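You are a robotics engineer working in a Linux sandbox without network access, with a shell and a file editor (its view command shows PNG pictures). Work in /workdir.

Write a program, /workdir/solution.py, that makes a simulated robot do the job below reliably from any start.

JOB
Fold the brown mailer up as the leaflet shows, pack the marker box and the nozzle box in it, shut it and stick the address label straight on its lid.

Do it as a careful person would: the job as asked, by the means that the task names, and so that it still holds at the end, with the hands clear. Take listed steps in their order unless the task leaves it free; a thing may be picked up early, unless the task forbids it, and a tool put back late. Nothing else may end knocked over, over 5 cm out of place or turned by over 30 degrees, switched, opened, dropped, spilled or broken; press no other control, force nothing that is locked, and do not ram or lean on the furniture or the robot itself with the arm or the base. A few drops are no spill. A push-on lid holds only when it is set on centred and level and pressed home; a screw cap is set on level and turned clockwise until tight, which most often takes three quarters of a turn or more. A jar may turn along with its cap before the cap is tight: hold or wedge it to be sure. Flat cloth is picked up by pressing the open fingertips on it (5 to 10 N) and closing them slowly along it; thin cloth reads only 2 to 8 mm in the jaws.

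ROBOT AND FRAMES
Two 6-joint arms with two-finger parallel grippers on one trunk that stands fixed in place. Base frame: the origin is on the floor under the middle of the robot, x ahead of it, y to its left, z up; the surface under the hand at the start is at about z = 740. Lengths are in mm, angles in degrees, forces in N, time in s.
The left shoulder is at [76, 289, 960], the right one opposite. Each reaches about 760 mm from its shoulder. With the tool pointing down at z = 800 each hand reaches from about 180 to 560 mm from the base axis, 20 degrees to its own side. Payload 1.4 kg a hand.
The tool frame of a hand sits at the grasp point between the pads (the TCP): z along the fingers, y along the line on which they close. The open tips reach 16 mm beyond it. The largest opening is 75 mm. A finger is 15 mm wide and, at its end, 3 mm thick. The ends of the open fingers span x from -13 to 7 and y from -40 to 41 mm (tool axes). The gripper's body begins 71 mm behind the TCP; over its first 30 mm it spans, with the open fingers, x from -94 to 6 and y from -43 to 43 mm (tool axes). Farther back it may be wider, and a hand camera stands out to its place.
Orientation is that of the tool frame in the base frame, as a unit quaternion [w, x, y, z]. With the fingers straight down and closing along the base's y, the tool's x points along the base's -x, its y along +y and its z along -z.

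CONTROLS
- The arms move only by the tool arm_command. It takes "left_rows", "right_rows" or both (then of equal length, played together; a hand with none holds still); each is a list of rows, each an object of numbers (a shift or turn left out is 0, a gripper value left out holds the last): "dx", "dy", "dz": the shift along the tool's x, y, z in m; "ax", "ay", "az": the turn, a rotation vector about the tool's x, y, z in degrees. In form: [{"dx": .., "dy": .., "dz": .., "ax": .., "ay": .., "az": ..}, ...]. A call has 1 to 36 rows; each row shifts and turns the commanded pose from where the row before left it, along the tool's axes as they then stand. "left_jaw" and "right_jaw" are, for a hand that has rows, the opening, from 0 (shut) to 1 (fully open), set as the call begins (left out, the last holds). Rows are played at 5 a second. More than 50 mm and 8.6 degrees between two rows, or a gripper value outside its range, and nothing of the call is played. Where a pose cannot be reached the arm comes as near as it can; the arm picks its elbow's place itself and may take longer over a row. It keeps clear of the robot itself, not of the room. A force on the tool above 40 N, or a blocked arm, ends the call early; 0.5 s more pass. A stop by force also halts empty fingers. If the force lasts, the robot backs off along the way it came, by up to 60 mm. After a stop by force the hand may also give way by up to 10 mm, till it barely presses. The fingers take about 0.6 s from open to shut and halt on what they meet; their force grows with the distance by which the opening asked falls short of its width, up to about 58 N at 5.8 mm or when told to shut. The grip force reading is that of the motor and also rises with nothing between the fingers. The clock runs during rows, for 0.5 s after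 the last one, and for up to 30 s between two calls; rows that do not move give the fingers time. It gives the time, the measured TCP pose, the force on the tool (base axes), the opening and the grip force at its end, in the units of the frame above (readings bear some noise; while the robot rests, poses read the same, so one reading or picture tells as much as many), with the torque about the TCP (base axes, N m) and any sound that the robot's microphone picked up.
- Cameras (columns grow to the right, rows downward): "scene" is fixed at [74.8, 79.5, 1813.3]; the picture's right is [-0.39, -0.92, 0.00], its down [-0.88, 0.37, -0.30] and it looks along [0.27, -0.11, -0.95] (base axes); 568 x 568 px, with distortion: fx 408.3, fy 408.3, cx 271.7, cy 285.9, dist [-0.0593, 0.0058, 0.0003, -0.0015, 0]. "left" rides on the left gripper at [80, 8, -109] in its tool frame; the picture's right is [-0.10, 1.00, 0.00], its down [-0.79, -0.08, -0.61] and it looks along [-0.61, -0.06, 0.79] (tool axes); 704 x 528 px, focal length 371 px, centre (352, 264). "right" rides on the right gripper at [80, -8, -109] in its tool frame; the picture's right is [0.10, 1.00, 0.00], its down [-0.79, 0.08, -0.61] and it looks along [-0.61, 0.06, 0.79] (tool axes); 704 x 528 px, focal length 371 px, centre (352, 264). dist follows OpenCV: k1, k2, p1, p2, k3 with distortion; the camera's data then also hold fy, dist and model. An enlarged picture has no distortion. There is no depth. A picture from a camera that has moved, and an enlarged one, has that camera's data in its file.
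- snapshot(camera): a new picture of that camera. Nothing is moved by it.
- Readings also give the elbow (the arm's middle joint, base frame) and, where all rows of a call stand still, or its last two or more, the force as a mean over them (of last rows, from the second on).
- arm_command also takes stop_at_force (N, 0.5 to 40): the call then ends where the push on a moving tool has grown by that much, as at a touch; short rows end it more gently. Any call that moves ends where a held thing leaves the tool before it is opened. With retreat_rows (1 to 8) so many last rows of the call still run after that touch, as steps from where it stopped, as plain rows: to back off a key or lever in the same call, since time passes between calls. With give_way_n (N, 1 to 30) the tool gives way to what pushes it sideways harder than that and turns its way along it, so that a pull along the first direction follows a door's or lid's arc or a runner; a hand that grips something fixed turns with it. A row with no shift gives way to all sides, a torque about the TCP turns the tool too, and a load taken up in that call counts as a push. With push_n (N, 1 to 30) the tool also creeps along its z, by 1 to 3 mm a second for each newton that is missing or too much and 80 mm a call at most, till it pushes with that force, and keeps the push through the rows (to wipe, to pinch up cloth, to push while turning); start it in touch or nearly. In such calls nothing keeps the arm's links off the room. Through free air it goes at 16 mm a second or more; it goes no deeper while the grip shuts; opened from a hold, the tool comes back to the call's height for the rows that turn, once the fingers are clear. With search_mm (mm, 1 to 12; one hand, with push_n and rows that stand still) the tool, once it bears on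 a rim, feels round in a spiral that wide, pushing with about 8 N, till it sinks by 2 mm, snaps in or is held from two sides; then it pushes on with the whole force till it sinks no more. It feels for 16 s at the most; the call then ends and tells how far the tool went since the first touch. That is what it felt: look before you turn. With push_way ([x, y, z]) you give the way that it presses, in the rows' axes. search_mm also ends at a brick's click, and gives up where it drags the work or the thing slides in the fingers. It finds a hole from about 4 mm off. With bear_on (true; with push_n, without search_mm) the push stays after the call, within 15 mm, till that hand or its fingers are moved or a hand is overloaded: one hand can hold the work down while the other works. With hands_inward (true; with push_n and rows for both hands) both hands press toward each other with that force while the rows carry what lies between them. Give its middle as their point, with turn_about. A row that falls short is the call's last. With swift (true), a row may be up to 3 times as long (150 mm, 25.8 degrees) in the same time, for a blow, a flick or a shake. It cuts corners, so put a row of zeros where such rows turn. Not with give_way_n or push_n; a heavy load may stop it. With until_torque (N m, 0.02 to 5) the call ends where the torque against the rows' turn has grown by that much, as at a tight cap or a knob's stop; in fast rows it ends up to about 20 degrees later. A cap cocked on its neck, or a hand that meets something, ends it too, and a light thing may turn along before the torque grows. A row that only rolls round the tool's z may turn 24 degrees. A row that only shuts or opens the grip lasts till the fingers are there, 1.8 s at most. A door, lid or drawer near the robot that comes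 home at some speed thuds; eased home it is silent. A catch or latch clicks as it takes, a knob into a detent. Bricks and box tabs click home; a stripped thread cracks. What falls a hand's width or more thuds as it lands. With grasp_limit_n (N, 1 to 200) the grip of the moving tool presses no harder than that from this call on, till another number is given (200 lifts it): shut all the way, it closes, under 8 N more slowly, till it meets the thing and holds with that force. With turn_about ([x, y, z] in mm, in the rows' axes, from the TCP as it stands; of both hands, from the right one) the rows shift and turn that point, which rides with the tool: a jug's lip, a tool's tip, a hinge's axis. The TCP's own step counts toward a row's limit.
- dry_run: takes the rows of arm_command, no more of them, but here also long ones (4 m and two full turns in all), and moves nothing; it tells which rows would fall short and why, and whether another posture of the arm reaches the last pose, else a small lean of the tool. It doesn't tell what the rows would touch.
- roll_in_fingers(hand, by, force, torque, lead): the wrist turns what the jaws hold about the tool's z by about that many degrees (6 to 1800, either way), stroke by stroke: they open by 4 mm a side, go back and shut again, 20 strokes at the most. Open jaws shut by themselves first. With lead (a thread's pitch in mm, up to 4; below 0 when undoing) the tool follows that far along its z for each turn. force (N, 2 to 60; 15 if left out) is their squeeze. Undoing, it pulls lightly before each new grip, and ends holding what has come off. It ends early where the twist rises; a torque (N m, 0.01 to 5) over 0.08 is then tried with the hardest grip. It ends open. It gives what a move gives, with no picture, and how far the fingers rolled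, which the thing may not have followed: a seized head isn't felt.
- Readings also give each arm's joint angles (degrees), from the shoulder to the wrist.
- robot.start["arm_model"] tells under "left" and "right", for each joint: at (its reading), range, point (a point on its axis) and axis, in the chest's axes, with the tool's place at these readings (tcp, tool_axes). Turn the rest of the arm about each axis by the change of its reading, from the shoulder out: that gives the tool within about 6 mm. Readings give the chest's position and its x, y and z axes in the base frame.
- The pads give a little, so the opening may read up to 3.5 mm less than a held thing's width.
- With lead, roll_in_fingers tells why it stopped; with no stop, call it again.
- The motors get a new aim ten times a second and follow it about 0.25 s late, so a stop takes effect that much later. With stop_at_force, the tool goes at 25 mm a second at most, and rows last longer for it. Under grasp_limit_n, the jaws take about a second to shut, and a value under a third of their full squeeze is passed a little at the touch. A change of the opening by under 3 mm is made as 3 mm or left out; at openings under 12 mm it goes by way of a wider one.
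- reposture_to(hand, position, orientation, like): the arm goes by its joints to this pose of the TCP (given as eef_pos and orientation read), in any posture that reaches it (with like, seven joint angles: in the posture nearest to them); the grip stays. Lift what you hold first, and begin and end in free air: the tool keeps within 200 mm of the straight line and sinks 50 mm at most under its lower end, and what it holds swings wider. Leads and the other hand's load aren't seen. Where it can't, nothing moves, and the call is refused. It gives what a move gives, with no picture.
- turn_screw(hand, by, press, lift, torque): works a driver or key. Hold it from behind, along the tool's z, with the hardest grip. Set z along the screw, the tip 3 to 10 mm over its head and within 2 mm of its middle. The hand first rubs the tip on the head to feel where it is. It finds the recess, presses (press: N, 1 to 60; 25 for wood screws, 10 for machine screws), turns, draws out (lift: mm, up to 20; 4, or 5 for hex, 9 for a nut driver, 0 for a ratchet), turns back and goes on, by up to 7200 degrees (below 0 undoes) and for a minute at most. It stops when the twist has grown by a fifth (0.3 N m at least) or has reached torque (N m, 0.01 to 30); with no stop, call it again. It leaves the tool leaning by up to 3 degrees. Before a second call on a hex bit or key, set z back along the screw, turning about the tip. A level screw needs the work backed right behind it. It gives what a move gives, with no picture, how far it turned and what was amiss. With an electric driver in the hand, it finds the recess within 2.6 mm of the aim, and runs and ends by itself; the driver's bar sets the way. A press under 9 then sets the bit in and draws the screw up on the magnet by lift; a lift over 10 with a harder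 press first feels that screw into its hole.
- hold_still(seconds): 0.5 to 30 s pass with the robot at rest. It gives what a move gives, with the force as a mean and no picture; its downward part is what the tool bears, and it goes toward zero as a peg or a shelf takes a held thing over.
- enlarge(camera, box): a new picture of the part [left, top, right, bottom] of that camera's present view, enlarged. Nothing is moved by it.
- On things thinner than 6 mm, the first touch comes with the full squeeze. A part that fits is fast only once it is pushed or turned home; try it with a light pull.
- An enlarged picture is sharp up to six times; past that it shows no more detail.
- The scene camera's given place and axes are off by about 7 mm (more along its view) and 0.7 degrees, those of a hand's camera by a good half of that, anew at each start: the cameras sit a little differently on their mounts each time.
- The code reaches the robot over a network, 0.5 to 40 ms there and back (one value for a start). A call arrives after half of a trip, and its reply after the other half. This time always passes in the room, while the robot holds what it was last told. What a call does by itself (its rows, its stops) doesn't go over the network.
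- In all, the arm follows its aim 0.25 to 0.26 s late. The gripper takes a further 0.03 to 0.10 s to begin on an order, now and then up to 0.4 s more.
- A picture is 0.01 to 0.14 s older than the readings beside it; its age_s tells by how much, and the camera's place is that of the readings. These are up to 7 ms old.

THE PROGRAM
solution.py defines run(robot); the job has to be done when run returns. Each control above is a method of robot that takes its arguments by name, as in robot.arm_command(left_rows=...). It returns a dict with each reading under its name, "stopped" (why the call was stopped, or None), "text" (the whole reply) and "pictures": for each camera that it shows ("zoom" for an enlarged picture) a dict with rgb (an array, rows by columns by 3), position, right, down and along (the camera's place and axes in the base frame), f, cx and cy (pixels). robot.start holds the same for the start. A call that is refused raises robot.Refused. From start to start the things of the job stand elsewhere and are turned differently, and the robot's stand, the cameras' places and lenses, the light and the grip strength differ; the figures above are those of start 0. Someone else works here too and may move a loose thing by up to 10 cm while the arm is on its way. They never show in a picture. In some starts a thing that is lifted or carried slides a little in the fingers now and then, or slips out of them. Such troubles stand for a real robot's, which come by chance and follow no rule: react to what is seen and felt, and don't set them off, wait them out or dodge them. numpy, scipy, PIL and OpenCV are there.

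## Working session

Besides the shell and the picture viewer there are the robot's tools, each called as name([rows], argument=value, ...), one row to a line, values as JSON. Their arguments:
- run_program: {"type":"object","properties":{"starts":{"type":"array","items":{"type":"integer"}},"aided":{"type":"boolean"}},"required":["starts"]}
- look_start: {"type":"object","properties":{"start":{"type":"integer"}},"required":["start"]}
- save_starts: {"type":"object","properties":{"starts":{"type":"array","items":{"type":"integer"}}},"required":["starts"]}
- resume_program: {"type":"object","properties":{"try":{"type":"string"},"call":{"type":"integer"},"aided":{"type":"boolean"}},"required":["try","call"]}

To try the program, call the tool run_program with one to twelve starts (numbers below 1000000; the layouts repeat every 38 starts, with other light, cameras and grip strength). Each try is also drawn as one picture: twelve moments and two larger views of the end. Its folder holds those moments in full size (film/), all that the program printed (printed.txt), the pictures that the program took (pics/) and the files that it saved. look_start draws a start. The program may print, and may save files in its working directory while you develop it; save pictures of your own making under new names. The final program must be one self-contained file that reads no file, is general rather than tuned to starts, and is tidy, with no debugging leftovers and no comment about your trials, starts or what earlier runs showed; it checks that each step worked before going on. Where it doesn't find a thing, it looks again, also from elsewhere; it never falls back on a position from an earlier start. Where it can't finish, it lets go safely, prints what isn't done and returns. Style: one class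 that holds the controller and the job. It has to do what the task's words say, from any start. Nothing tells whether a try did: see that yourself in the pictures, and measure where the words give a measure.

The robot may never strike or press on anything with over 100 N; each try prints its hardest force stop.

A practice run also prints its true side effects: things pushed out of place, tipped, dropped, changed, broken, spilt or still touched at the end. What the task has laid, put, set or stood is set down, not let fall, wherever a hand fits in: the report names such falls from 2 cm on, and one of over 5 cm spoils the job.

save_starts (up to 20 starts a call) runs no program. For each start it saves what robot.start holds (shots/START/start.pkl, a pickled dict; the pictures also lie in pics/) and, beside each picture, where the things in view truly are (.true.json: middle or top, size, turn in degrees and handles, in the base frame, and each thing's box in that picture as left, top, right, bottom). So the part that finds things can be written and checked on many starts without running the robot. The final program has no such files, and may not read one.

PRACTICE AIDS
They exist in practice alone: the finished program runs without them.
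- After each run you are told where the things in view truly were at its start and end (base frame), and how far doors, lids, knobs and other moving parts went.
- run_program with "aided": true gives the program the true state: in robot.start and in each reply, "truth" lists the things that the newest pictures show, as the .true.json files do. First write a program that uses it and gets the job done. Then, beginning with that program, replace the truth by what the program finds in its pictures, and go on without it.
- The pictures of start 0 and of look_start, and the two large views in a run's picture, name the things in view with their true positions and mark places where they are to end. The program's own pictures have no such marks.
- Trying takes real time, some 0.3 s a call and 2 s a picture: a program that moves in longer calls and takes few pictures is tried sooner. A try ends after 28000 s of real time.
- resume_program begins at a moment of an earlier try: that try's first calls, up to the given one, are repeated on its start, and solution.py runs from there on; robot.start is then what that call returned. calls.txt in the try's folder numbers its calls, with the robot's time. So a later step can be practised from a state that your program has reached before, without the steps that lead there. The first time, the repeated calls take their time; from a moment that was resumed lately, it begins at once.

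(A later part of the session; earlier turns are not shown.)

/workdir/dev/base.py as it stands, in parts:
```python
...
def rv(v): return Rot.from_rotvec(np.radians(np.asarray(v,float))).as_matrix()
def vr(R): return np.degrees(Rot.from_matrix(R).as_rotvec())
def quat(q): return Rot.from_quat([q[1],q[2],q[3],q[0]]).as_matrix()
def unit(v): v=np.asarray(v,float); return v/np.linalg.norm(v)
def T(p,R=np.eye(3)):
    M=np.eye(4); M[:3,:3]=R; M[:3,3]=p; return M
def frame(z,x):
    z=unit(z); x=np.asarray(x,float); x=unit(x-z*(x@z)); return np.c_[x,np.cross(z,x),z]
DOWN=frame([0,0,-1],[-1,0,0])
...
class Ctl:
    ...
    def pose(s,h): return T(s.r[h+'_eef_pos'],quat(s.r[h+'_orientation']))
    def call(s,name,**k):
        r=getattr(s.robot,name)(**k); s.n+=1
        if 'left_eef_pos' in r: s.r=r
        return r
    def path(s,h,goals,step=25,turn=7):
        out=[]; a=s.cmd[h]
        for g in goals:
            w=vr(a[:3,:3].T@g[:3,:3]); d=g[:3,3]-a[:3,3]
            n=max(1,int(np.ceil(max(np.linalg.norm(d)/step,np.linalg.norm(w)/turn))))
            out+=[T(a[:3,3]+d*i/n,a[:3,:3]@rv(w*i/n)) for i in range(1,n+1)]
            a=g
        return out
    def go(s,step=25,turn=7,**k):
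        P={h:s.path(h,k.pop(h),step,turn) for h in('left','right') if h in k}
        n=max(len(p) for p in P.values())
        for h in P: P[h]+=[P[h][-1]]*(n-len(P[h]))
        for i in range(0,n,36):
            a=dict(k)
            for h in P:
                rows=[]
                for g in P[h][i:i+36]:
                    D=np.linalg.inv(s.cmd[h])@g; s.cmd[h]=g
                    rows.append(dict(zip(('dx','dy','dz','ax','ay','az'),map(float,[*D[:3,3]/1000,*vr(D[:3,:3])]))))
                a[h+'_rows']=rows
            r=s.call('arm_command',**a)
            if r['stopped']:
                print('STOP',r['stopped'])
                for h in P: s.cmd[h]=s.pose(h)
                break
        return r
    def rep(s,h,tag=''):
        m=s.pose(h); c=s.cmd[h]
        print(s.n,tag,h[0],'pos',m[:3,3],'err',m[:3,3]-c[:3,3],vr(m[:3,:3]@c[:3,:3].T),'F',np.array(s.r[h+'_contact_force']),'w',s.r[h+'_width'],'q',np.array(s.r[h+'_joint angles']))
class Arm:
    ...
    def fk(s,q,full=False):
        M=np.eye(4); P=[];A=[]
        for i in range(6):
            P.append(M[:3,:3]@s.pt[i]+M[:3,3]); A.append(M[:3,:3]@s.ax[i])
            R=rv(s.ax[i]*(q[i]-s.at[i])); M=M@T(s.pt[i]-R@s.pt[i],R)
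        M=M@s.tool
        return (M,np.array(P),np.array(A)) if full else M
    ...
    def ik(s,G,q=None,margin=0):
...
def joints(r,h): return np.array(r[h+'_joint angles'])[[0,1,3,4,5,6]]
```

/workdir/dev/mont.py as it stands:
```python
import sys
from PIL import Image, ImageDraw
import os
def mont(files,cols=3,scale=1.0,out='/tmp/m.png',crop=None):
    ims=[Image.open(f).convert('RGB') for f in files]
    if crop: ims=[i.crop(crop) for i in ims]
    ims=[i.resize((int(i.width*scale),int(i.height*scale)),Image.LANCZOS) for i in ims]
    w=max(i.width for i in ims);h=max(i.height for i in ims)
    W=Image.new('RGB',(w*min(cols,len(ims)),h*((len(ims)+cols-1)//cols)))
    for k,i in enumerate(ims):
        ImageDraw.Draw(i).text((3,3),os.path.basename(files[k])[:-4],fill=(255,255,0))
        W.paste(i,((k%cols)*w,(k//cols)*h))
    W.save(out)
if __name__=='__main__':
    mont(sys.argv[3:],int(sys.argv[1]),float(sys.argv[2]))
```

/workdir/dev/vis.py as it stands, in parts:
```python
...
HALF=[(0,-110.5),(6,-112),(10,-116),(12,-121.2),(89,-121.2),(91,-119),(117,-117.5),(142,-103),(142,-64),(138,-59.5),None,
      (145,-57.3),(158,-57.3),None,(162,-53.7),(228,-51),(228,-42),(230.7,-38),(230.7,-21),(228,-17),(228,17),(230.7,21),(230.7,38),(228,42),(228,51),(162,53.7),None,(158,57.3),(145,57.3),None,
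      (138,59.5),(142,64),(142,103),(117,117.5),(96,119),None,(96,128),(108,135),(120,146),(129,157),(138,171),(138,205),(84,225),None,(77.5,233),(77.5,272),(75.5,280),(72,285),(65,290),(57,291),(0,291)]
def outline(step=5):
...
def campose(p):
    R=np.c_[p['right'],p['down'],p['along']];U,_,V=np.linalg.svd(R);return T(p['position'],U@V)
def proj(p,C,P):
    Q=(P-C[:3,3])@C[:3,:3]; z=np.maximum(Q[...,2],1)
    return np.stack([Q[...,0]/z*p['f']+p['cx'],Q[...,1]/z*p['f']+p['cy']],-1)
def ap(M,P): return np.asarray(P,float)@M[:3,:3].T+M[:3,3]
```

View /tmp/m.png

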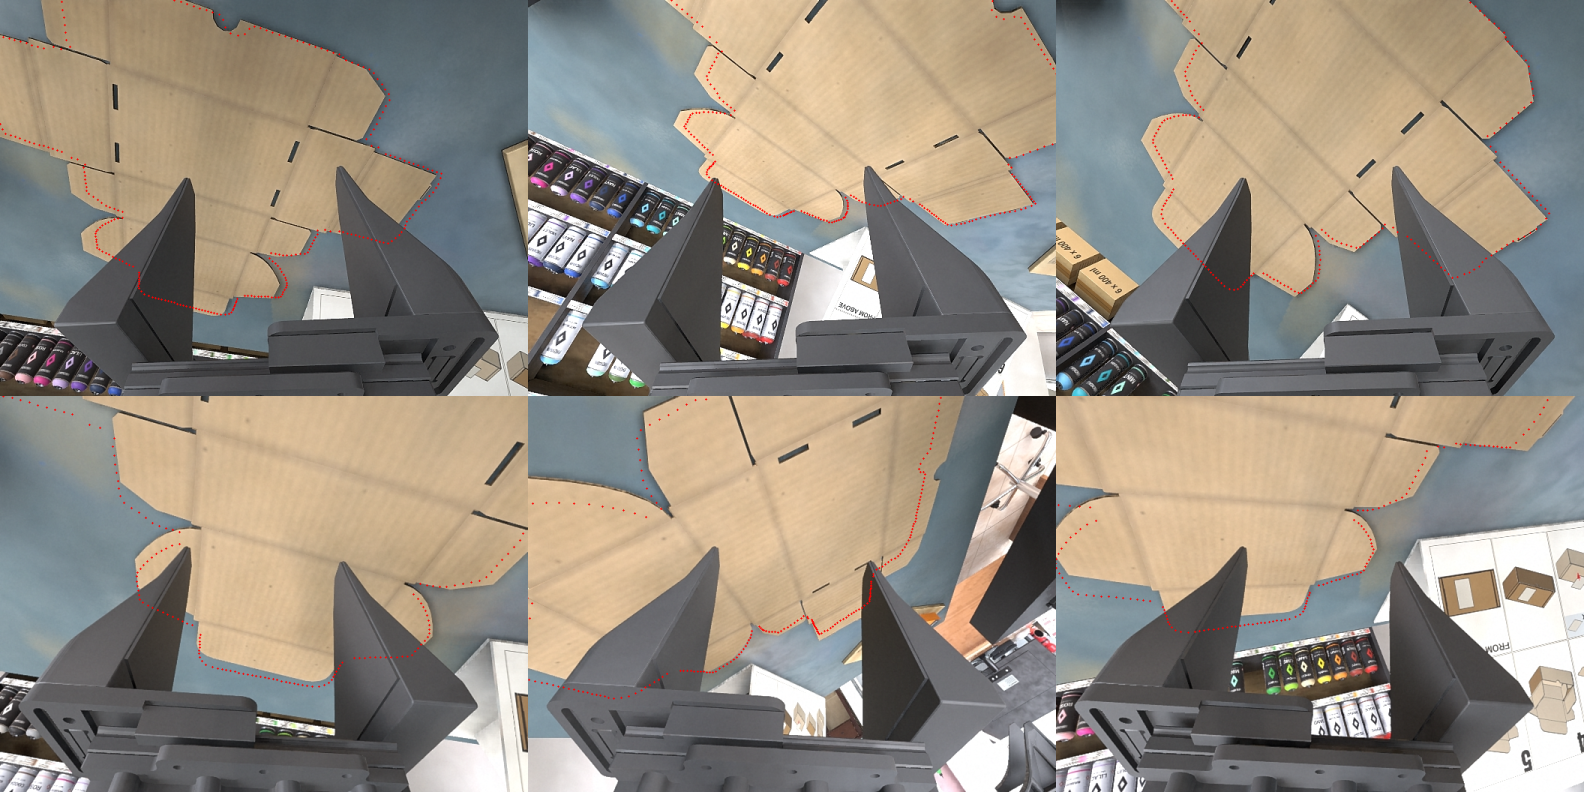

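```bash
cd /workdir; cat >> dev/vis.py <<'E'
GRIP=np.array([(0,528),(20,410),(85,320),(215,225),(247,192),(262,200),(258,300),(240,385),(352,398),(352,425),(440,430),(440,240),(452,212),(468,216),(555,335),(645,410),(560,528)])
def gripmask(h):
    m=np.zeros((528,704),'u1'); g=GRIP.copy()
    if h=='left': g[:,0]=703-g[:,0]
    cv2.fillPoly(m,[g],1); return cv2.dilate(m,np.ones((21,21),'u1'))
def cardness(rgb):
    f=cv2.GaussianBlur(rgb.astype('f4'),(0,0),0.8); return (f[...,0]-f[...,2])/(f.sum(-1)+40)
def samp(F,u): return map_coordinates(F,[u[...,1],u[...,0]],order=1,mode='nearest')
def fitcam(p,C,M,mask,ranges=(45,35,25,15,10,6,4,3,3)):
    F=cardness(p['rgb']); P,N=outline(4); P=ap(M,P); N=N@M[:3,:3].T; H,W=F.shape
    for rg in ranges:
        u=proj(p,C,P); t=proj(p,C,P+np.cross([0,0,1],N))-u; t/=np.linalg.norm(t,axis=1)[:,None]+1e-9
        n=np.c_[t[:,1],-t[:,0]]; n*=np.sign(((proj(p,C,P+N)-u)*n).sum(1))[:,None]
        ok=(u[:,0]>3)&(u[:,0]<W-4)&(u[:,1]>3)&(u[:,1]<H-4)
        ok[ok]=mask[u[ok,1].astype(int),u[ok,0].astype(int)]==0
        s=np.arange(-rg-2,rg+2.1,.5); L=u[ok,None]+n[ok,None]*s[None,:,None]
        v=samp(F,L); g=(v[:,:-6]-v[:,6:])*(samp(mask.astype('f4'),L[:,3:-3])<.01)
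        k=g.argmax(1); i=np.arange(len(k)); st=g[i,k]; kk=np.clip(k,1,g.shape[1]-2)
        a,b,c=g[i,kk-1],g[i,kk],g[i,kk+1]
        d=s[3:-3][kk]+.5*np.clip(.5*(a-c)/(a-2*b+c-1e-9),-1,1)
        good=st>0.04; Pk=P[ok][good]; nk=n[ok][good]; tg=(u[ok]+n[ok]*d[:,None])[good]
        for it in range(4):
            res=lambda x:((proj(p,C@T(x[:3],rv(x[3:])),Pk)-tg)*nk).sum(1)
            r=res(np.zeros(6)); J=np.array([(res(e*.01)-r)/.01 for e in np.eye(6)]).T
            w=1/(1+(r/max(.6,rg/5))**2)
            x=-np.linalg.solve(J.T@(J*w[:,None])+np.diag([.1]*3+[2]*3)*rg/5,J.T@(w*r)); C=C@T(x[:3],rv(x[3:]))
    return C,np.median(abs(r)),(abs(r)<1.5).sum(),ok.sum(),(Pk,r)
E
cat > /tmp/a.py <<'E'
import sys; sys.path.insert(0,'/workdir/dev')
from vis import *
for run in ['005_start5','005_start35']:
  D=pickle.load(open(f'runs/{run}/cal.pkl','rb')); m=D['m']
  M=T([*m['centre'][:2],742.5],rv([0,0,m['yaw']]))
  for k,e in enumerate(D['log']):
    p=e['pic']; h=e['h']; C0=campose(p); C,md,ni,n,_=fitcam(p,C0,M,gripmask(h)); e['C']=C; e['good']=md<.6 and ni>.7*n and ni>80
    Tm=T(e['r'][h+'_eef_pos'],quat(e['r'][h+'_orientation'])); Tt=C@np.linalg.inv(C0)@Tm
    A=Arm(D['model'][h]); q=joints(e['r'],h); e['Tt']=Tt; e['Tm']=Tm
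    q2,_=A.ik(Tt,q); fk=A.fk(q)
    if run=='005_start5' and k%16<11: print(h[0],'%.2f %d/%d'%(md,ni,n),'dp',Tt[:3,3]-Tm[:3,3],'dr',vr(Tt[:3,:3]@Tm[:3,:3].T),'dq',q2-q,'q',q.astype(int))
  print(np.abs(fk[:3,3]-Tm[:3,3]).max(), np.linalg.inv(Tm)@C0, sum(e['good'] for e in D['log']))
  pickle.dump(D,open(f'/tmp/{run}.pkl','wb'))
E
python3 /tmp/a.py
```

```text
l 0.28 189/209 dp [ 2.2  3.2 -7.8] dr [ 1.6 -0.4  1. ] dq [-0.1  0.7  0.6 -0.8  1.5  0.9] q [40 27 92 57 83 51]
l 0.10 151/153 dp [ 5.   6.2 -7.1] dr [1.3 0.1 0.9] dq [-0.8  1.   0.2 -0.   0.7  0. ] q [ 54  34  72  69  89 -44]
l 0.32 235/251 dp [ 0.3  2.6 -9.1] dr [ 1.4 -0.4  0.5] dq [ 0.2  0.2  1.4 -1.2  1.4  0.7] q [41 30 79 69 82 61]
l 0.11 112/120 dp [-0.4  1.  -8.8] dr [1.6 0.5 0.7] dq [ 0.2  0.9 -0.  -0.   1.1  0.7] q [38 44 81 44 53 52]
l 0.22 123/131 dp [  3.8   5.1 -11.1] dr [1.3 0.  1.1] dq [-0.5  0.9  0.8 -0.9  0.9  0.3] q [50 36 85 38 78 45]
l 0.19 162/174 dp [ 1.2  2.5 -7.7] dr [1.2 0.3 0.6] dq [-0.1  1.3 -0.5  0.2  0.8  0.4] q [ 44  44  68  55  90 -45]
l 0.17 170/193 dp [  4.3   5.7 -11.1] dr [ 1.1 -0.7  0.7] dq [-0.3  0.4  1.8 -1.6  1.4  0.1] q [ 58  31  82  49 107  89]
l 0.18 137/142 dp [-0.5 -0.3 -8.6] dr [1.3 0.2 1. ] dq [ 0.5  0.9  0.3 -0.5  1.5  1.1] q [34 28 95 34 71 30]
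l 0.16 131/148 dp [ 4.3  5.7 -9.7] dr [ 0.8 -0.5  0.7] dq [-0.4  0.5  1.3 -1.5  0.9 -0.3] q [ 55  48  68  41 110  42]
l 0.22 107/114 dp [ 2.1  3.4 -7.5] dr [ 0.8 -0.5  0.5] dq [-0.1  0.3  1.2 -1.2  1.   0.2] q [ 49  59  47  63 112  13]
l 0.26 98/106 dp [ 5.9  5.5 -5.9] dr [ 0.4 -1.1  0.7] dq [-0.8  0.2  1.4 -1.7  1.2  0.2] q [ 60  59  54  75 126 -13]
r 0.21 132/156 dp [ 5.5 -1.8  1.4] dr [-2.4 -1.6  1.5] dq [ 0.5  0.4 -0.3 -0.8  2.8 -1.8] q [ 37  27  99  44 118  53]
r 0.23 165/178 dp [ 4.   4.7 -0.3] dr [-2.6 -2.5  1.2] dq [ 2.1 -0.1 -0.  -1.4  3.4 -0.4] q [ 17  14 126  16  74  -4]
r 0.35 102/114 dp [ 6.3  0.5 -3.5] dr [-2.3 -2.   2. ] dq [ 0.9  0.9 -1.1 -0.7  3.  -1.1] q [27 53 61 65 95 32]
r 0.15 83/87 dp [-0.6  3.7  1.6] dr [-1.7 -3.   0.3] dq [ 1.4  0.   0.9 -2.1  3.2 -1.3] q [ 43  32 101   5  96 -39]
r 0.23 122/137 dp [ 5.1  1.3 -2.1] dr [-2.5 -1.8  2.2] dq [ 1.   0.9 -1.  -0.5  3.  -1.5] q [ 32  50  64  62 104  48]
r 0.13 112/114 dp [ 2.9  6.7 -1. ] dr [-1.4 -2.9  2. ] dq [ 1.9  0.2 -0.6 -0.9  2.7 -0.6] q [ 36  26 107  38  63 -56]
r 0.24 117/123 dp [ 1.3  3.7 -1.6] dr [-1.4 -3.8  0.5] dq [ 1.5 -1.1  2.2 -3.1  3.3 -1. ] q [ 36  31  78  40  72 -13]
r 0.18 186/192 dp [ 2.8  8.8 -1.9] dr [-2.  -3.1  1.7] dq [ 3.1 -0.3  0.4 -2.4  3.4  0.7] q [ 22   2 112  53  65 -34]
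r 0.26 149/159 dp [ 2.4  8.5 -4.7] dr [-1.4 -3.2  2.6] dq [ 2.  -1.1  1.7 -3.3  2.3 -0. ] q [ 14  52  63  77  60 -44]
r 0.22 175/190 dp [ 6.2  0.7 -5.8] dr [-1.6 -2.6  2.3] dq [ 0.9  0.4  0.  -1.8  2.8 -1.4] q [31 42 68 71 84 27]
r 0.12 83/87 dp [ 4.3  7.3 -5.9] dr [ 0.2 -1.3  2.4] dq [ 0.8  0.8  0.2 -2.2  1.3 -1.3] q [ 55  38  83  74 108 -41]
0.28192915195391066 [[   0.1   -0.8   -0.6   79.8]
 [   1.     0.1    0.1   -7.3]
 [  -0.    -0.6    0.8 -109.1]
 [   0.     0.     0.     1. ]] 32
0.42981401943200126 [[   0.1   -0.8   -0.6   79.7]
 [   1.     0.1    0.1   -7.6]
 [   0.    -0.6    0.8 -109. ]
 [   0.     0.     0.     1. ]] 32
```

```bash
cd /workdir; cat > /tmp/a.py <<'E'
import sys; sys.path.insert(0,'/workdir/dev')
from vis import *
from scipy.optimize import least_squares
np.set_printoptions(precision=2)
def grav(A,q):
    M,P,Ax=A.fk(q,True)
    cs=[(.5*(P[1]+P[2]),1.4,1),(.5*(P[2]+P[3]),1.0,2),(.5*(P[3]+P[4]),.45,3),(P[5],.4,4),(ap(M,[-35,0,-90]),.7,5)]
    return np.array([sum(np.cross((c-P[j])/1000,[0,0,-9.81*m])@Ax[j] for c,m,k in cs if k>=j) for j in range(6)])
for run in ['005_start5','005_start35']:
  D=pickle.load(open(f'/tmp/{run}.pkl','rb'))
  for h in('left','right'):
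    A=Arm(D['model'][h]); L=[e for e in D['log'] if e['h']==h]
    qs=[joints(e['r'],h) for e in L]; G=[grav(A,q) for q in qs]
    dirn=[np.sign(b-a) for a,b in zip([qs[0]]+qs,qs)]
    for mode in ['o','om','omg','omgb','omgs','omgk']:
        def f(x,full=False):
            out=[]
            for e,q,g,d in zip(L,qs,G,dirn):
                dq=x[:6]+('g' in mode)*x[12:18]*g+('b' in mode)*x[18:24]*d+('s' in mode)*x[18:24]*np.tanh(g/.05)+('k' in mode)*x[18:24]*(q-A.at)/50
                Tp=A.fk(q+dq)@np.linalg.inv(A.fk(q))@e['Tm']
                if 'm' in mode:
                    K=np.linalg.inv(e['Tm'])@campose(e['pic']); Tp=Tp@K@T(x[6:9],rv(x[9:12]))@np.linalg.inv(K)
                out.append(np.r_[Tp[:3,3]-e['Tt'][:3,3],3*vr(Tp[:3,:3]@e['Tt'][:3,:3].T)])
            return np.array(out) if full else np.r_[np.ravel(out),x*.1]
        x=least_squares(f,np.zeros(24)).x; r=f(x,True)
        print(run[4:],h[0],mode,'rms',np.sqrt((r**2).mean(0))/[1,1,1,3,3,3],*([x[:6],x[6:12],x[12:18]] if mode=='omg' else [x[18:]] if len(mode)==4 else []))
E
python3 /tmp/a.py
```

```text
start5 l o rms [1.95 2.61 1.24 0.23 0.31 0.22]
start5 l om rms [1.24 2.02 1.11 0.19 0.23 0.2 ]
start5 l omg rms [1.12 1.89 0.99 0.2  0.19 0.2 ] [-0.07  0.51 -1.9   0.66  1.06  1.61] [ 3.23 -4.71  4.82 -0.31 -0.75  0.76] [ 0.    0.    0.29  0.51 -0.05  1.5 ]
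start5 l omgb rms [0.59 1.2  0.77 0.18 0.21 0.22] [-0.24 -0.09 -0.02 -0.12 -0.02 -0.06]
start5 l omgs rms [1.12 1.91 0.97 0.19 0.17 0.2 ] [-0.    0.26 -0.91  0.07  0.05  0.06]
start5 l omgk rms [0.66 1.29 1.   0.13 0.24 0.26] [-1.41  0.41 -0.09 -0.24 -2.96  0.03]
start5 r o rms [2.14 3.98 1.93 0.48 0.52 0.3 ]
start5 r om rms [1.66 2.26 0.87 0.37 0.43 0.32]
start5 r omg rms [1.46 2.01 0.73 0.33 0.52 0.3 ] [ 0.94 -0.91 -0.14 -1.52  2.   -2.04] [ 2.53  3.21  5.05 -0.21 -0.87 -0.06] [0.   0.04 0.26 0.25 0.38 2.6 ]
start5 r omgb rms [1.07 1.59 0.62 0.33 0.48 0.27] [-0.23 -0.2  -0.29 -0.21 -0.04 -0.03]
start5 r omgs rms [1.41 1.99 0.73 0.33 0.52 0.29] [ 0.   -0.44 -0.08 -0.02 -0.23  0.27]
start5 r omgk rms [1.26 1.32 0.87 0.34 0.44 0.3 ] [-1.52  0.4  -0.54 -0.58 -0.68  0.1 ]
start35 l o rms [2.62 3.91 1.85 0.34 0.55 0.2 ]
start35 l om rms [2.26 3.14 1.21 0.36 0.37 0.22]
start35 l omg rms [1.77 2.73 0.74 0.44 0.31 0.21] [ 0.75  3.24 -4.35  3.61  3.86 -0.74] [ 2.39 -0.46  6.52  0.2  -0.24  0.04] [-0.   -0.09  0.11  1.34 -0.14 -3.24]
start35 l omgb rms [1.13 1.7  0.73 0.39 0.3  0.31] [-0.32 -0.   -0.03 -0.25 -0.03  0.01]
start35 l omgs rms [1.76 2.72 0.74 0.44 0.31 0.21] [ 0.    1.63 -2.22  0.12 -0.05 -0.27]
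start35 l omgk rms [1.15 1.55 0.89 0.33 0.31 0.35] [-2.21  0.88  0.14 -0.54 -2.62 -0.01]
start35 r o rms [3.23 3.9  1.69 0.45 0.29 0.31]
start35 r om rms [1.59 2.42 1.13 0.24 0.24 0.3 ]
start35 r omg rms [0.97 2.17 1.08 0.31 0.3  0.29] [-0.67  1.14 -2.03  0.9  -1.22 -2.88] [-2.02  1.21  5.71 -0.69  0.71 -1.67] [-0.   -0.04  0.23  0.55 -0.36  4.03]
start35 r omgb rms [1.09 1.1  0.97 0.31 0.32 0.22] [-0.23 -0.03 -0.12 -0.01 -0.03 -0.11]
start35 r omgs rms [0.9  2.19 1.07 0.31 0.3  0.28] [-0.    0.59 -1.06  0.15  0.06  0.35]
start35 r omgk rms [1.23 1.2  0.93 0.31 0.3  0.19] [-1.61  0.09 -0.52 -0.02 -1.68  0.05]
```

```bash
cd /workdir; cat > /tmp/a.py <<'E'
import sys; sys.path.insert(0,'/workdir/dev')
from vis import *
S=3; xs=np.arange(-240*S,240*S+1)/S; ys=np.arange(300*S,-130*S,-1)/S
acc=0;ws=0
for run in ['005_start5','005_start35']:
  D=pickle.load(open(f'/tmp/{run}.pkl','rb')); m=D['m']; M=T([*m['centre'][:2],742.5],rv([0,0,m['yaw']]))
  P=ap(M,np.stack(np.broadcast_arrays(xs[None],ys[:,None],0),-1))
  for e in D['log']:
    p=e['pic']; u=proj(p,e['C'],P).astype('f4'); d=P-e['C'][:3,3]; r=np.linalg.norm(d,axis=-1)
    w=cv2.remap(1-gripmask(e['h']).astype('f4'),u[...,0],u[...,1],cv2.INTER_LINEAR)*(abs(d[...,2])/r)**4/(r/200)**6
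    im=cv2.remap(p['rgb'].astype('f4'),u[...,0],u[...,1],cv2.INTER_LINEAR,borderMode=cv2.BORDER_REPLICATE)
    acc=acc+im*w[...,None]; ws=ws+w
acc=acc+acc[:,::-1]; ws=ws+ws[:,::-1]
o=acc/(ws[...,None]+1e-9); np.save('/tmp/mos.npy',o)
g=o.sum(-1)
def dips(pr,ax,locs):
    for l in locs:
        k=abs(ax-l)<7; v=pr[k]; v=np.linspace(v[0],v[-1],len(v))-v; v=np.maximum(v-.3*v.max(),0); print(l,round((v*ax[k]).sum()/v.sum(),2),end='; ')
    print()
dips(g[abs(ys)<12].mean(0),xs,[93.2,161.7]); dips(g[:,abs(xs)<60].mean(1),ys,[-56.4,56.4,121.5,231])
dips(g[(ys>150)&(ys<210)].mean(0),xs,[82.3]);dips(g[(ys>70)&(ys<110)].mean(0),xs,[89.9])
mk=(cardness(o)>0.075).astype('u1')
cs=sorted(cv2.findContours(mk,cv2.RETR_CCOMP,cv2.CHAIN_APPROX_NONE)[0],key=cv2.contourArea)[::-1]
print([(round(float(xs[x]),1),round(float(ys[y]),1)) for x,y in cv2.approxPolyDP(cs[0],1.8,True)[:,0] if xs[x]>=0])
for cc in cs[1:]:
    x,y,w,h=cv2.boundingRect(cc)
    if 50<h<100 and w<30 and xs[x]>0: print(xs[x],xs[x+w-1],ys[y],ys[y+h-1])
cv2.imwrite('/tmp/m.png',cv2.resize(o[:,700:,::-1].clip(0,255).astype('u1'),None,fx=.7,fy=.7,interpolation=cv2.INTER_AREA))
E
python3 /tmp/a.py
```

```text
93.2 93.03; 161.7 162.51; 
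-56.4 -56.25; 56.4 55.95; 121.5 120.5; 231 230.19; 
82.3 81.24; 
89.9 89.24; 
[(5.7, -111.7), (9.7, -115.7), (10.7, -119.3), (12.0, -120.7), (81.3, -121.0), (89.3, -120.7), (91.3, -118.7), (116.3, -117.0), (141.3, -102.7), (141.3, -63.7), (136.7, -58.3), (156.3, -57.7), (160.3, -53.3), (224.7, -50.7), (227.3, -49.0), (227.3, -41.3), (230.0, -37.3), (230.0, -20.7), (227.3, -17.0), (227.3, 16.3), (230.0, 21.0), (230.0, 38.3), (227.3, 41.3), (227.0, 50.0), (222.0, 51.3), (205.0, 52.3), (201.0, 51.7), (160.0, 53.0), (158.3, 54.0), (157.0, 57.3), (138.7, 58.0), (137.7, 59.0), (141.3, 64.0), (141.0, 103.0), (116.7, 117.0), (92.0, 118.7), (89.0, 121.7), (85.3, 122.7), (99.7, 128.3), (110.0, 135.7), (121.7, 147.7), (137.0, 169.3), (137.7, 172.3), (137.3, 203.7), (135.0, 206.0), (84.3, 223.3), (82.7, 225.0), (82.0, 230.0), (78.0, 232.0), (77.0, 233.7), (77.0, 267.3), (75.0, 277.0), (68.3, 285.0), (63.0, 288.3), (58.3, 289.3)]
84.33333333333333 88.0 -18.333333333333332 -41.0
84.33333333333333 88.0 40.333333333333336 18.333333333333332
```

View /tmp/m.png

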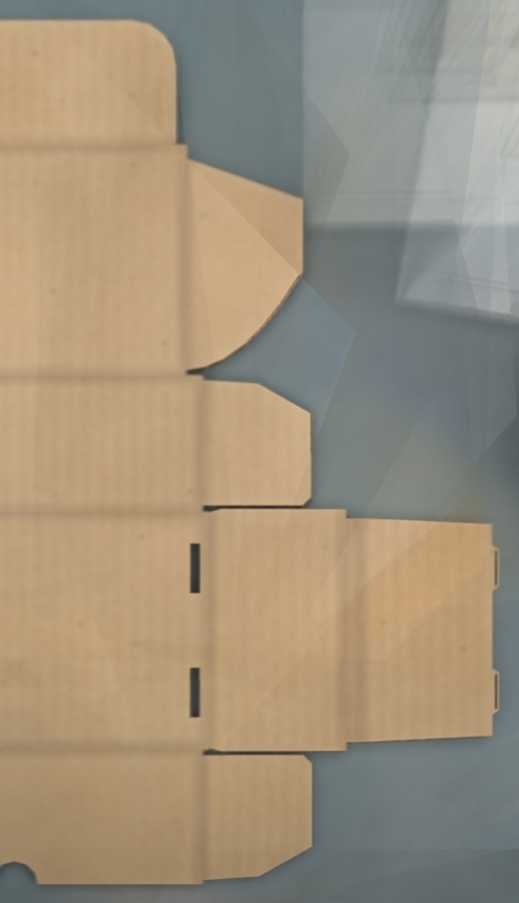

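```bash
cd /workdir; cat > /tmp/a.py <<'E'
import sys; sys.path.insert(0,'/workdir/dev')
from vis import *
np.set_printoptions(precision=2)
for run in ['005_start5','005_start35']:
  D=pickle.load(open(f'/tmp/{run}.pkl','rb'))
  for h in('left','right'):
    A=Arm(D['model'][h]); L=[e for e in D['log'] if e['h']==h]
    qs=np.array([joints(e['r'],h) for e in L]); qc=np.array([A.ik(e['cmd'],q)[0] for e,q in zip(L,qs)])
    d=[]
    for a,b,q in zip(L,L[1:],qc[1:]):
        G=b['cmd'];P=a['cmd']; G2=T(G[:3,3]*.9+.1*P[:3,3],G[:3,:3]@rv(.1*vr(G[:3,:3].T@P[:3,:3]))); d.append(np.sign(q-A.ik(G2,q)[0]))
    d=np.array(d); E=(qs-qc)[1:]
    b=[];m=[];sd=[]
    for j in range(6):
        X=np.c_[d[:,j],np.ones(len(d))]; x=np.linalg.lstsq(X,E[:,j],rcond=None)[0]; b.append(x[0]);m.append(x[1]);sd.append(np.std(E[:,j]-X@x))
    print(run[4:],h[0],'dead',np.array(b),'mean',np.array(m),'sd',np.array(sd))
E
python3 /tmp/a.py
cat > solution.py <<'E'
import sys; sys.path.insert(0,'/workdir/dev')
from vis import *
def run(robot):
    c=Ctl(robot); sc=robot.start['pictures']['scene']; C=campose(sc); out=[]
    c.go(left=[T([250,380,1000],DOWN)])
    p=np.array([560,-200,950.]); v=unit(C[:3,3]-p)
    z=unit(np.array([1,.3,0])-v*(np.array([1,.3,0])@v))
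    for x,jaw in((v,1),(v,0),(np.cross(v,z),0)):
        G=T(p,frame(z,x)); c.go(right=[G],right_jaw=jaw); c.go(right=[G]*4); c.rep('right')
        u=proj(sc,C,ap(G,[-20,0,-70])); r=c.call('enlarge',camera='scene',box=[float(u[0]-65),float(u[1]-65),float(u[0]+65),float(u[1]+65)])
        out.append((r['pictures']['zoom'],c.pose('right')))
        c.call('snapshot',camera='right')
    pickle.dump(out,open('g.pkl','wb'))
E
```

```text
start5 l dead [-0.25 -0.9  -0.56 -0.37 -0.6  -0.33] mean [ 0.02  0.08 -0.11  0.18  0.03 -0.05] sd [0.11 0.22 0.32 0.25 0.13 0.14]
start5 r dead [-0.25 -0.74 -0.55 -0.31 -0.34 -0.35] mean [ 0.03  0.07  0.16 -0.04  0.06 -0.1 ] sd [0.1  0.44 0.35 0.35 0.31 0.17]
start35 l dead [-0.24 -0.95 -0.68 -0.51 -0.43 -0.46] mean [ 0.05 -0.14  0.37 -0.09 -0.11  0.03] sd [0.1  0.33 0.46 0.34 0.16 0.13]
start35 r dead [-0.22 -0.62 -0.54 -0.41 -0.32 -0.36] mean [ 0.07  0.09  0.01 -0.08 -0.04  0.06] sd [0.13 0.45 0.44 0.33 0.21 0.19]
```

run_program(starts=[5])

```text
start 5: the program ran to its end; ended at 15 s after 13 calls; force stops 0; side effects: none; picture: runs/006_start5/film.png
truly, at the start (base frame, mm): brown mailer middle [365.0, -44.0, 741.0], turned -100.0 degrees; marker box middle [281.0, 346.0, 758.0], turned 41.0 degrees; brown mailer inside top [369.0, -45.0, 743.0], turned -100.0 degrees; nozzle box middle [345.0, 401.0, 758.0], turned 41.0 degrees; address label middle [354.0, -411.0, 815.0], turned -68.0 degrees; label feeder middle [392.0, -395.0, 777.0], turned -68.0 degrees; brown mailer left inner wall middle [399.0, 150.0, 741.0], turned to 0.0 degrees (shut 90.0, open 0.0); brown mailer left wall top middle [393.0, 116.0, 741.0], turned to 0.0 degrees (shut 90.0, open 0.0); web order board middle [320.0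, 366.0, 744.0], turned 41.0 degrees; brown mailer left outer wall middle [387.0, 80.0, 741.0], turned to -0.0 degrees (shut 90.0, open 0.0); brown mailer left front ear middle [299.0, 84.0, 741.0], turned to -0.0 degrees (shut 90.0, open 0.0); brown mailer left back ear middle [471.0, 55.0, 741.0], turned to 0.0 degrees (shut 90.0, open 0.0); brown mailer right inner wall middle [332.0, -238.0, 741.0], turned to 0.0 degrees (shut 90.0, open 0.0); web order leaflet middle [646.0, 322.0, 873.0], turned -90.0 degrees; brown mailer right wall top middle [338.0, -203.0, 741.0], turned to 0.0 degrees (shut 90.0, open 0.0); brown mailer front wall middle [278.0, -29.0, 741.0], turned to 0.0 degrees (shut 90.0, open 0.0)
truly, at the end (base frame, mm): brown mailer middle [365.0, -44.0, 741.0], turned -100.0 degrees; marker box middle [281.0, 346.0, 758.0], turned 41.0 degrees; brown mailer inside top [369.0, -45.0, 743.0], turned -100.0 degrees; nozzle box middle [345.0, 401.0, 758.0], turned 41.0 degrees; address label middle [354.0, -411.0, 815.0], turned -68.0 degrees; brown mailer right lid wing middle [521.0, -178.0, 741.0], turned to 0.0 degrees (shut 90.0, open 0.0); label feeder middle [392.0, -395.0, 777.0], turned -68.0 degrees; brown mailer right back ear middle [432.0, -172.0, 741.0], turned to 0.0 degrees (shut 90.0, open 0.0); web order board middle [320.0, 366.0, 744.0], turned 41.0 degrees; brown mailer right inner wall middle [332.0, -238.0, 741.0], turned to 0.0 degrees (shut 90.0, open 0.0); brown mailer right wall top middle [338.0, -203.0, 741.0], turned to 0.0 degrees (shut 90.0, open 0.0); brown mailer right outer wall middle [344.0, -168.0, 741.0], turned to -0.0 degrees (shut 90.0, open 0.0); brown mailer lid middle [539.0, -74.0, 741.0], turned to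 -0.0 degrees (shut 90.0, open 0.0); brown mailer back wall middle [453.0, -59.0, 741.0], turned to -0.0 degrees (shut 90.0, open 0.0); brown mailer tuck flap middle [622.0, -88.0, 741.0], turned to -0.0 degrees (shut 90.0, open 0.0); brown mailer right front ear middle [259.0, -142.0, 741.0], turned to -0.0 degrees (shut 90.0, open 0.0)
truly, parts that move: brown mailer left inner wall turns from 90 (shut) to 0 (open) degrees: 0 at the start, 0 to 0 on the way, 0 at the end; brown mailer left wall top turns from 90 (shut) to 0 (open) degrees: 0 at the start, 0 to 0 on the way, 0 at the end; brown mailer left outer wall turns from 90 (shut) to 0 (open) degrees: -0 at the start, -0 to -0 on the way, -0 at the end; brown mailer left front ear turns from 90 (shut) to 0 (open) degrees: -0 at the start, -0 to -0 on the way, -0 at the end; brown mailer left back ear turns from 90 (shut) to 0 (open) degrees: 0 at the start, 0 to 0 on the way, 0 at the end; brown mailer right inner wall turns from 90 (shut) to 0 (open) degrees: 0 at the start, 0 to 0 on the way, 0 at the end; brown mailer right wall top turns from 90 (shut) to 0 (open) degrees: 0 at the start, 0 to 0 on the way, 0 at the end; brown mailer front wall turns from 90 (shut) to 0 (open) degrees: 0 at the start, 0 to 0 on the way, 0 at the end
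3  r pos [ 483.6 -268.   965. ] err [-76.4 -68.   15. ] [-36.   -0.6  21.9] F [ 0.3 -0.2  1.1] w 75.0 q [-19.3  35.1   0.  128.2 -64.4  17.8 117.6]
7  r pos [ 483.7 -267.9  964.6] err [-76.3 -67.9  14.6] [-36.1  -0.5  21.9] F [ 0.5  0.  -0.8] w 0.0 q [-19.3  35.1   0.  128.3 -64.   17.8 117.4]
11  r pos [ 485.5 -268.9  960. ] err [-74.5 -68.9  10. ] [-35.3   0.3  22.2] F [ 1.5  0.1 -1.3] w 0.0 q [-18.5  23.3   0.  128.2 -52.1  18.7  28.4]
```

```bash
cd /workdir; ls runs/006_start5/pics/*.png | tr '\n' ' '; python3 dev/mont.py 3 0.8 runs/006_start5/pics/*zoom.png runs/006_start5/pics/0[01][1-9]_right.png
```

```text
runs/006_start5/pics/000_left.png runs/006_start5/pics/000_right.png runs/006_start5/pics/000_scene.png runs/006_start5/pics/005_zoom.png runs/006_start5/pics/006_right.png runs/006_start5/pics/009_zoom.png runs/006_start5/pics/010_right.png runs/006_start5/pics/014_zoom.png runs/006_start5/pics/015_right.png 
```

View /tmp/m.png

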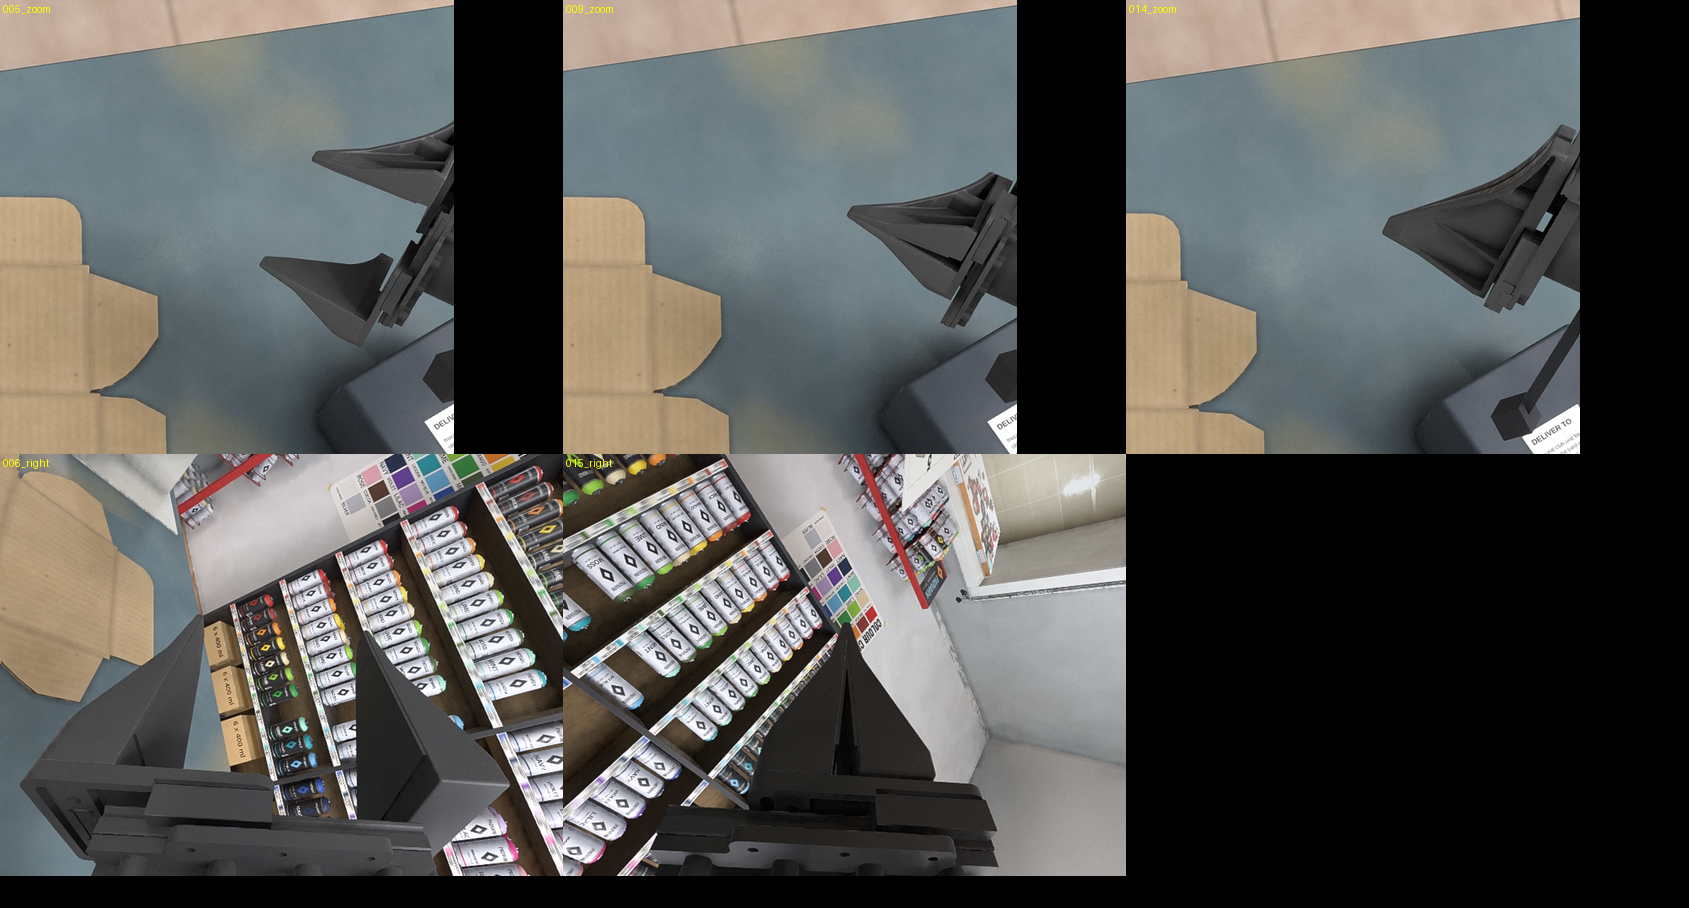

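```bash
cd /workdir
cat > dev/core.py <<'E'
from vis import *
HANDS=('left','right'); SIDE={'left':-1,'right':1}
DEAD=np.array([.24,.75,.55,.38,.38,.36])
def between(a,b,t): return T(a[:3,3]+(b[:3,3]-a[:3,3])*t,a[:3,:3]@rv(t*vr(a[:3,:3].T@b[:3,:3])))
def gap(a,b): return np.linalg.norm(a[:3,3]-b[:3,3]),np.linalg.norm(vr(a[:3,:3].T@b[:3,:3]))
class Core:
    def __init__(s,robot):
        s.robot=robot; s.r=robot.start; s.n=0; s.snaps={}
        s.arm={h:Arm(s.r['arm_model'][h]) for h in HANDS}
        s.off={h:np.zeros(6) for h in HANDS}; s.fix={h:np.zeros(3) for h in HANDS}; s.way={h:np.zeros(6) for h in HANDS}
        s.aim={};s.qa={};s.qg={};s.goal={}; s.tip=np.array([0,0,16.])
        for h in HANDS: s.anchor(h)
    def save(s):
        d={k:v for k,v in s.__dict__.items() if k not in('robot','r')}
        os.makedirs('st',exist_ok=True); pickle.dump(d,open(f'st/{s.n}.pkl','wb'))
    @classmethod
    def resume(c,robot,run,n):
        s=c.__new__(c); s.__dict__=pickle.load(open(f'/workdir/runs/{run}/st/{n}.pkl','rb')); s.robot=robot; s.r=robot.start; return s
    def mark(s,tag):
        s.call('hold_still',seconds=.5); s.save(); print('== MARK',tag,s.n)
    def call(s,name,**k):
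        r=getattr(s.robot,name)(**k); s.n+=1
        if 'left_eef_pos' in r: s.r=r
        return r
    def read(s,h): return T(s.r[h+'_eef_pos'],quat(s.r[h+'_orientation']))
    def q(s,h): return s.arm[h].ik(s.read(h),joints(s.r,h),-5)[0]
    def tool(s,h,q):
        M=s.arm[h].fk(q+s.off[h])@T(s.tip); M[:3,3]+=s.fix[h]; return M
    def at(s,h): return s.tool(h,s.q(h))
    def solve(s,h,G,q=None):
        G=G@T(-s.tip); G[:3,3]-=s.fix[h]
        q,e=s.arm[h].ik(G,(s.qg[h] if q is None else q)+s.off[h],4); return q-s.off[h],e
    def anchor(s,h):
        s.aim[h]=s.read(h); s.qa[h]=s.q(h); s.qg[h]=s.qa[h].copy(); s.way[h]=np.zeros(6)
    def line(s,h,goals,step,turn):
        a=s.tool(h,s.qg[h]); q=s.qg[h]; out=[]
        for g in goals:
            d,w=gap(a,g); n=max(1,int(np.ceil(max(d/step,w/turn))))
            for i in range(1,n+1):
                q,e=s.solve(h,between(a,g,i/n),q); out.append(q)
            if e>1: print('UNREACH',h,g[:3,3],round(e),q)
            a=g
        return out
    def swing(s,h,G):
        q,e=s.solve(h,G)
        if e>1: q,e=s.solve(h,G,np.array([0,30,90,40,90,0.]))
        if e>1: print('UNREACH',h,G[:3,3],round(e),q)
        n=max(1,int(abs(q-s.qg[h]).max()/5)+1); return [s.qg[h]+(q-s.qg[h])*i/n for i in range(1,n+1)]
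    def go(s,step=20,turn=6,free=False,hold=0,**k):
        Q={}
        for h in HANDS:
            if h in k:
                g=k.pop(h); g=g if isinstance(g,list) else [g]
                Q[h]=s.swing(h,g[0]) if free else s.line(h,g,step,turn)
        C={}
        for h in Q:
            C[h]=[]
            for q in Q[h]:
                s.way[h]=np.clip(s.way[h]+(q-s.qg[h])/.1,-1,1); s.qg[h]=q; C[h].append(q+DEAD*s.way[h])
            C[h]+=[C[h][-1]]*hold
        return s.play(C,**k)
    def play(s,C,**k):
        P={}
        for h in C:
            P[h]=[]; a=s.aim[h]
            for q in C[h]:
                g=s.arm[h].fk(q); d,w=gap(a,g); n=int(max(d/45,w/8))+1
                P[h]+=[between(a,g,i/n) for i in range(1,n+1)]; a=g
            s.qa[h]=C[h][-1]
        n=max(len(p) for p in P.values())
        for h in P: P[h]+=[P[h][-1]]*(n-len(P[h]))
        for i in range(0,n,36):
            a=dict(k)
            for h in P:
                a[h+'_rows']=[]
                for g in P[h][i:i+36]:
                    D=np.linalg.inv(s.aim[h])@g; s.aim[h]=g
                    a[h+'_rows'].append(dict(zip(('dx','dy','dz','ax','ay','az'),map(float,[*D[:3,3]/1000,*vr(D[:3,:3])]))))
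            r=s.call('arm_command',**a)
            extra=[l for l in r['text'].split('\n') if not l.startswith(('time','left_','right_','chest','left joints','right joints'))]
            if extra: print('  >>',s.n,' | '.join(extra)[:400])
            if r['stopped']:
                for h in P: s.anchor(h)
                break
        return r
    def jaw(s,h,mm,**k):
        return s.play({h:[s.qa[h]]*3},**{h+'_jaw':float(mm/75)},**k)
    def settle(s,*hs,tol=.8,n=4):
        for it in range(n):
            C={}
            for h in hs:
                q=s.q(h); e=s.qg[h]-q
                if gap(s.tool(h,q),s.tool(h,s.qg[h]))[0]<tol: continue
                lead=s.qa[h]-q; big=abs(e)>.04
                same=lead*np.sign(e)>.7*DEAD
                C[h]=[np.where(big,np.where(same,s.qa[h]+e,s.qg[h]+.8*DEAD*np.sign(e)),s.qa[h])]
                s.way[h]=np.where(big,np.sign(e),s.way[h])
            if not C: break
            s.play(C)
    def snap(s,h):
        r=s.call('snapshot',camera=h); s.truth={t['name'].replace('brown mailer ',''):t for t in r.get('truth',[])}; return r['pictures'][h]
    def rep(s,h,tag='',M=np.eye(4)):
        m=s.at(h); c=s.tool(h,s.qg[h]); R=M[:3,:3].T
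        print(s.n,tag,h[0],'tip',ap(np.linalg.inv(M),m[:3,3]),'err',R@(m[:3,3]-c[:3,3]),'F',R@np.array(s.r[h+'_contact_force']),'lag',s.qa[h]-s.q(h))
E
cat > solution.py <<'E'
import sys; sys.path.insert(0,'/workdir/dev')
from core import *
def run(robot):
    c=Core(robot); sc=robot.start['pictures']['scene']; C=campose(sc); out=[]
    c.go(left=T([250,380,1000],DOWN))
    p=np.array([650,-250,900.]); v=unit(C[:3,3]-p)
    z=np.array([1,.1,0]); z=unit(z-v*(z@v))
    for x,jaw in((-v,75),(-v,0),(np.cross(v,z),0)):
        G=T(p,frame(z,x)); c.go(right=G,free=True); c.jaw('right',jaw); c.rep('right'); c.settle('right'); c.rep('right')
        u=proj(sc,C,ap(G,[-20,0,-70])); r=c.call('enlarge',camera='scene',box=[float(u[0]-50),float(u[1]-50),float(u[0]+50),float(u[1]+50)])
        out.append((r['pictures']['zoom'],c.read('right')))
    pickle.dump(out,open('g.pkl','wb'))
    c.go(right=T([450,-230,850],DOWN),free=True)
    c.go(right=T([480,-260,760],DOWN)); c.rep('right'); c.settle('right'); c.rep('right')
    for z in (750,745,740,735,730,725,720,715,725,735,745,760):
        c.go(right=T([480,-260,z],DOWN),step=5); c.rep('right',z)
E
```

```text
(no output)
```

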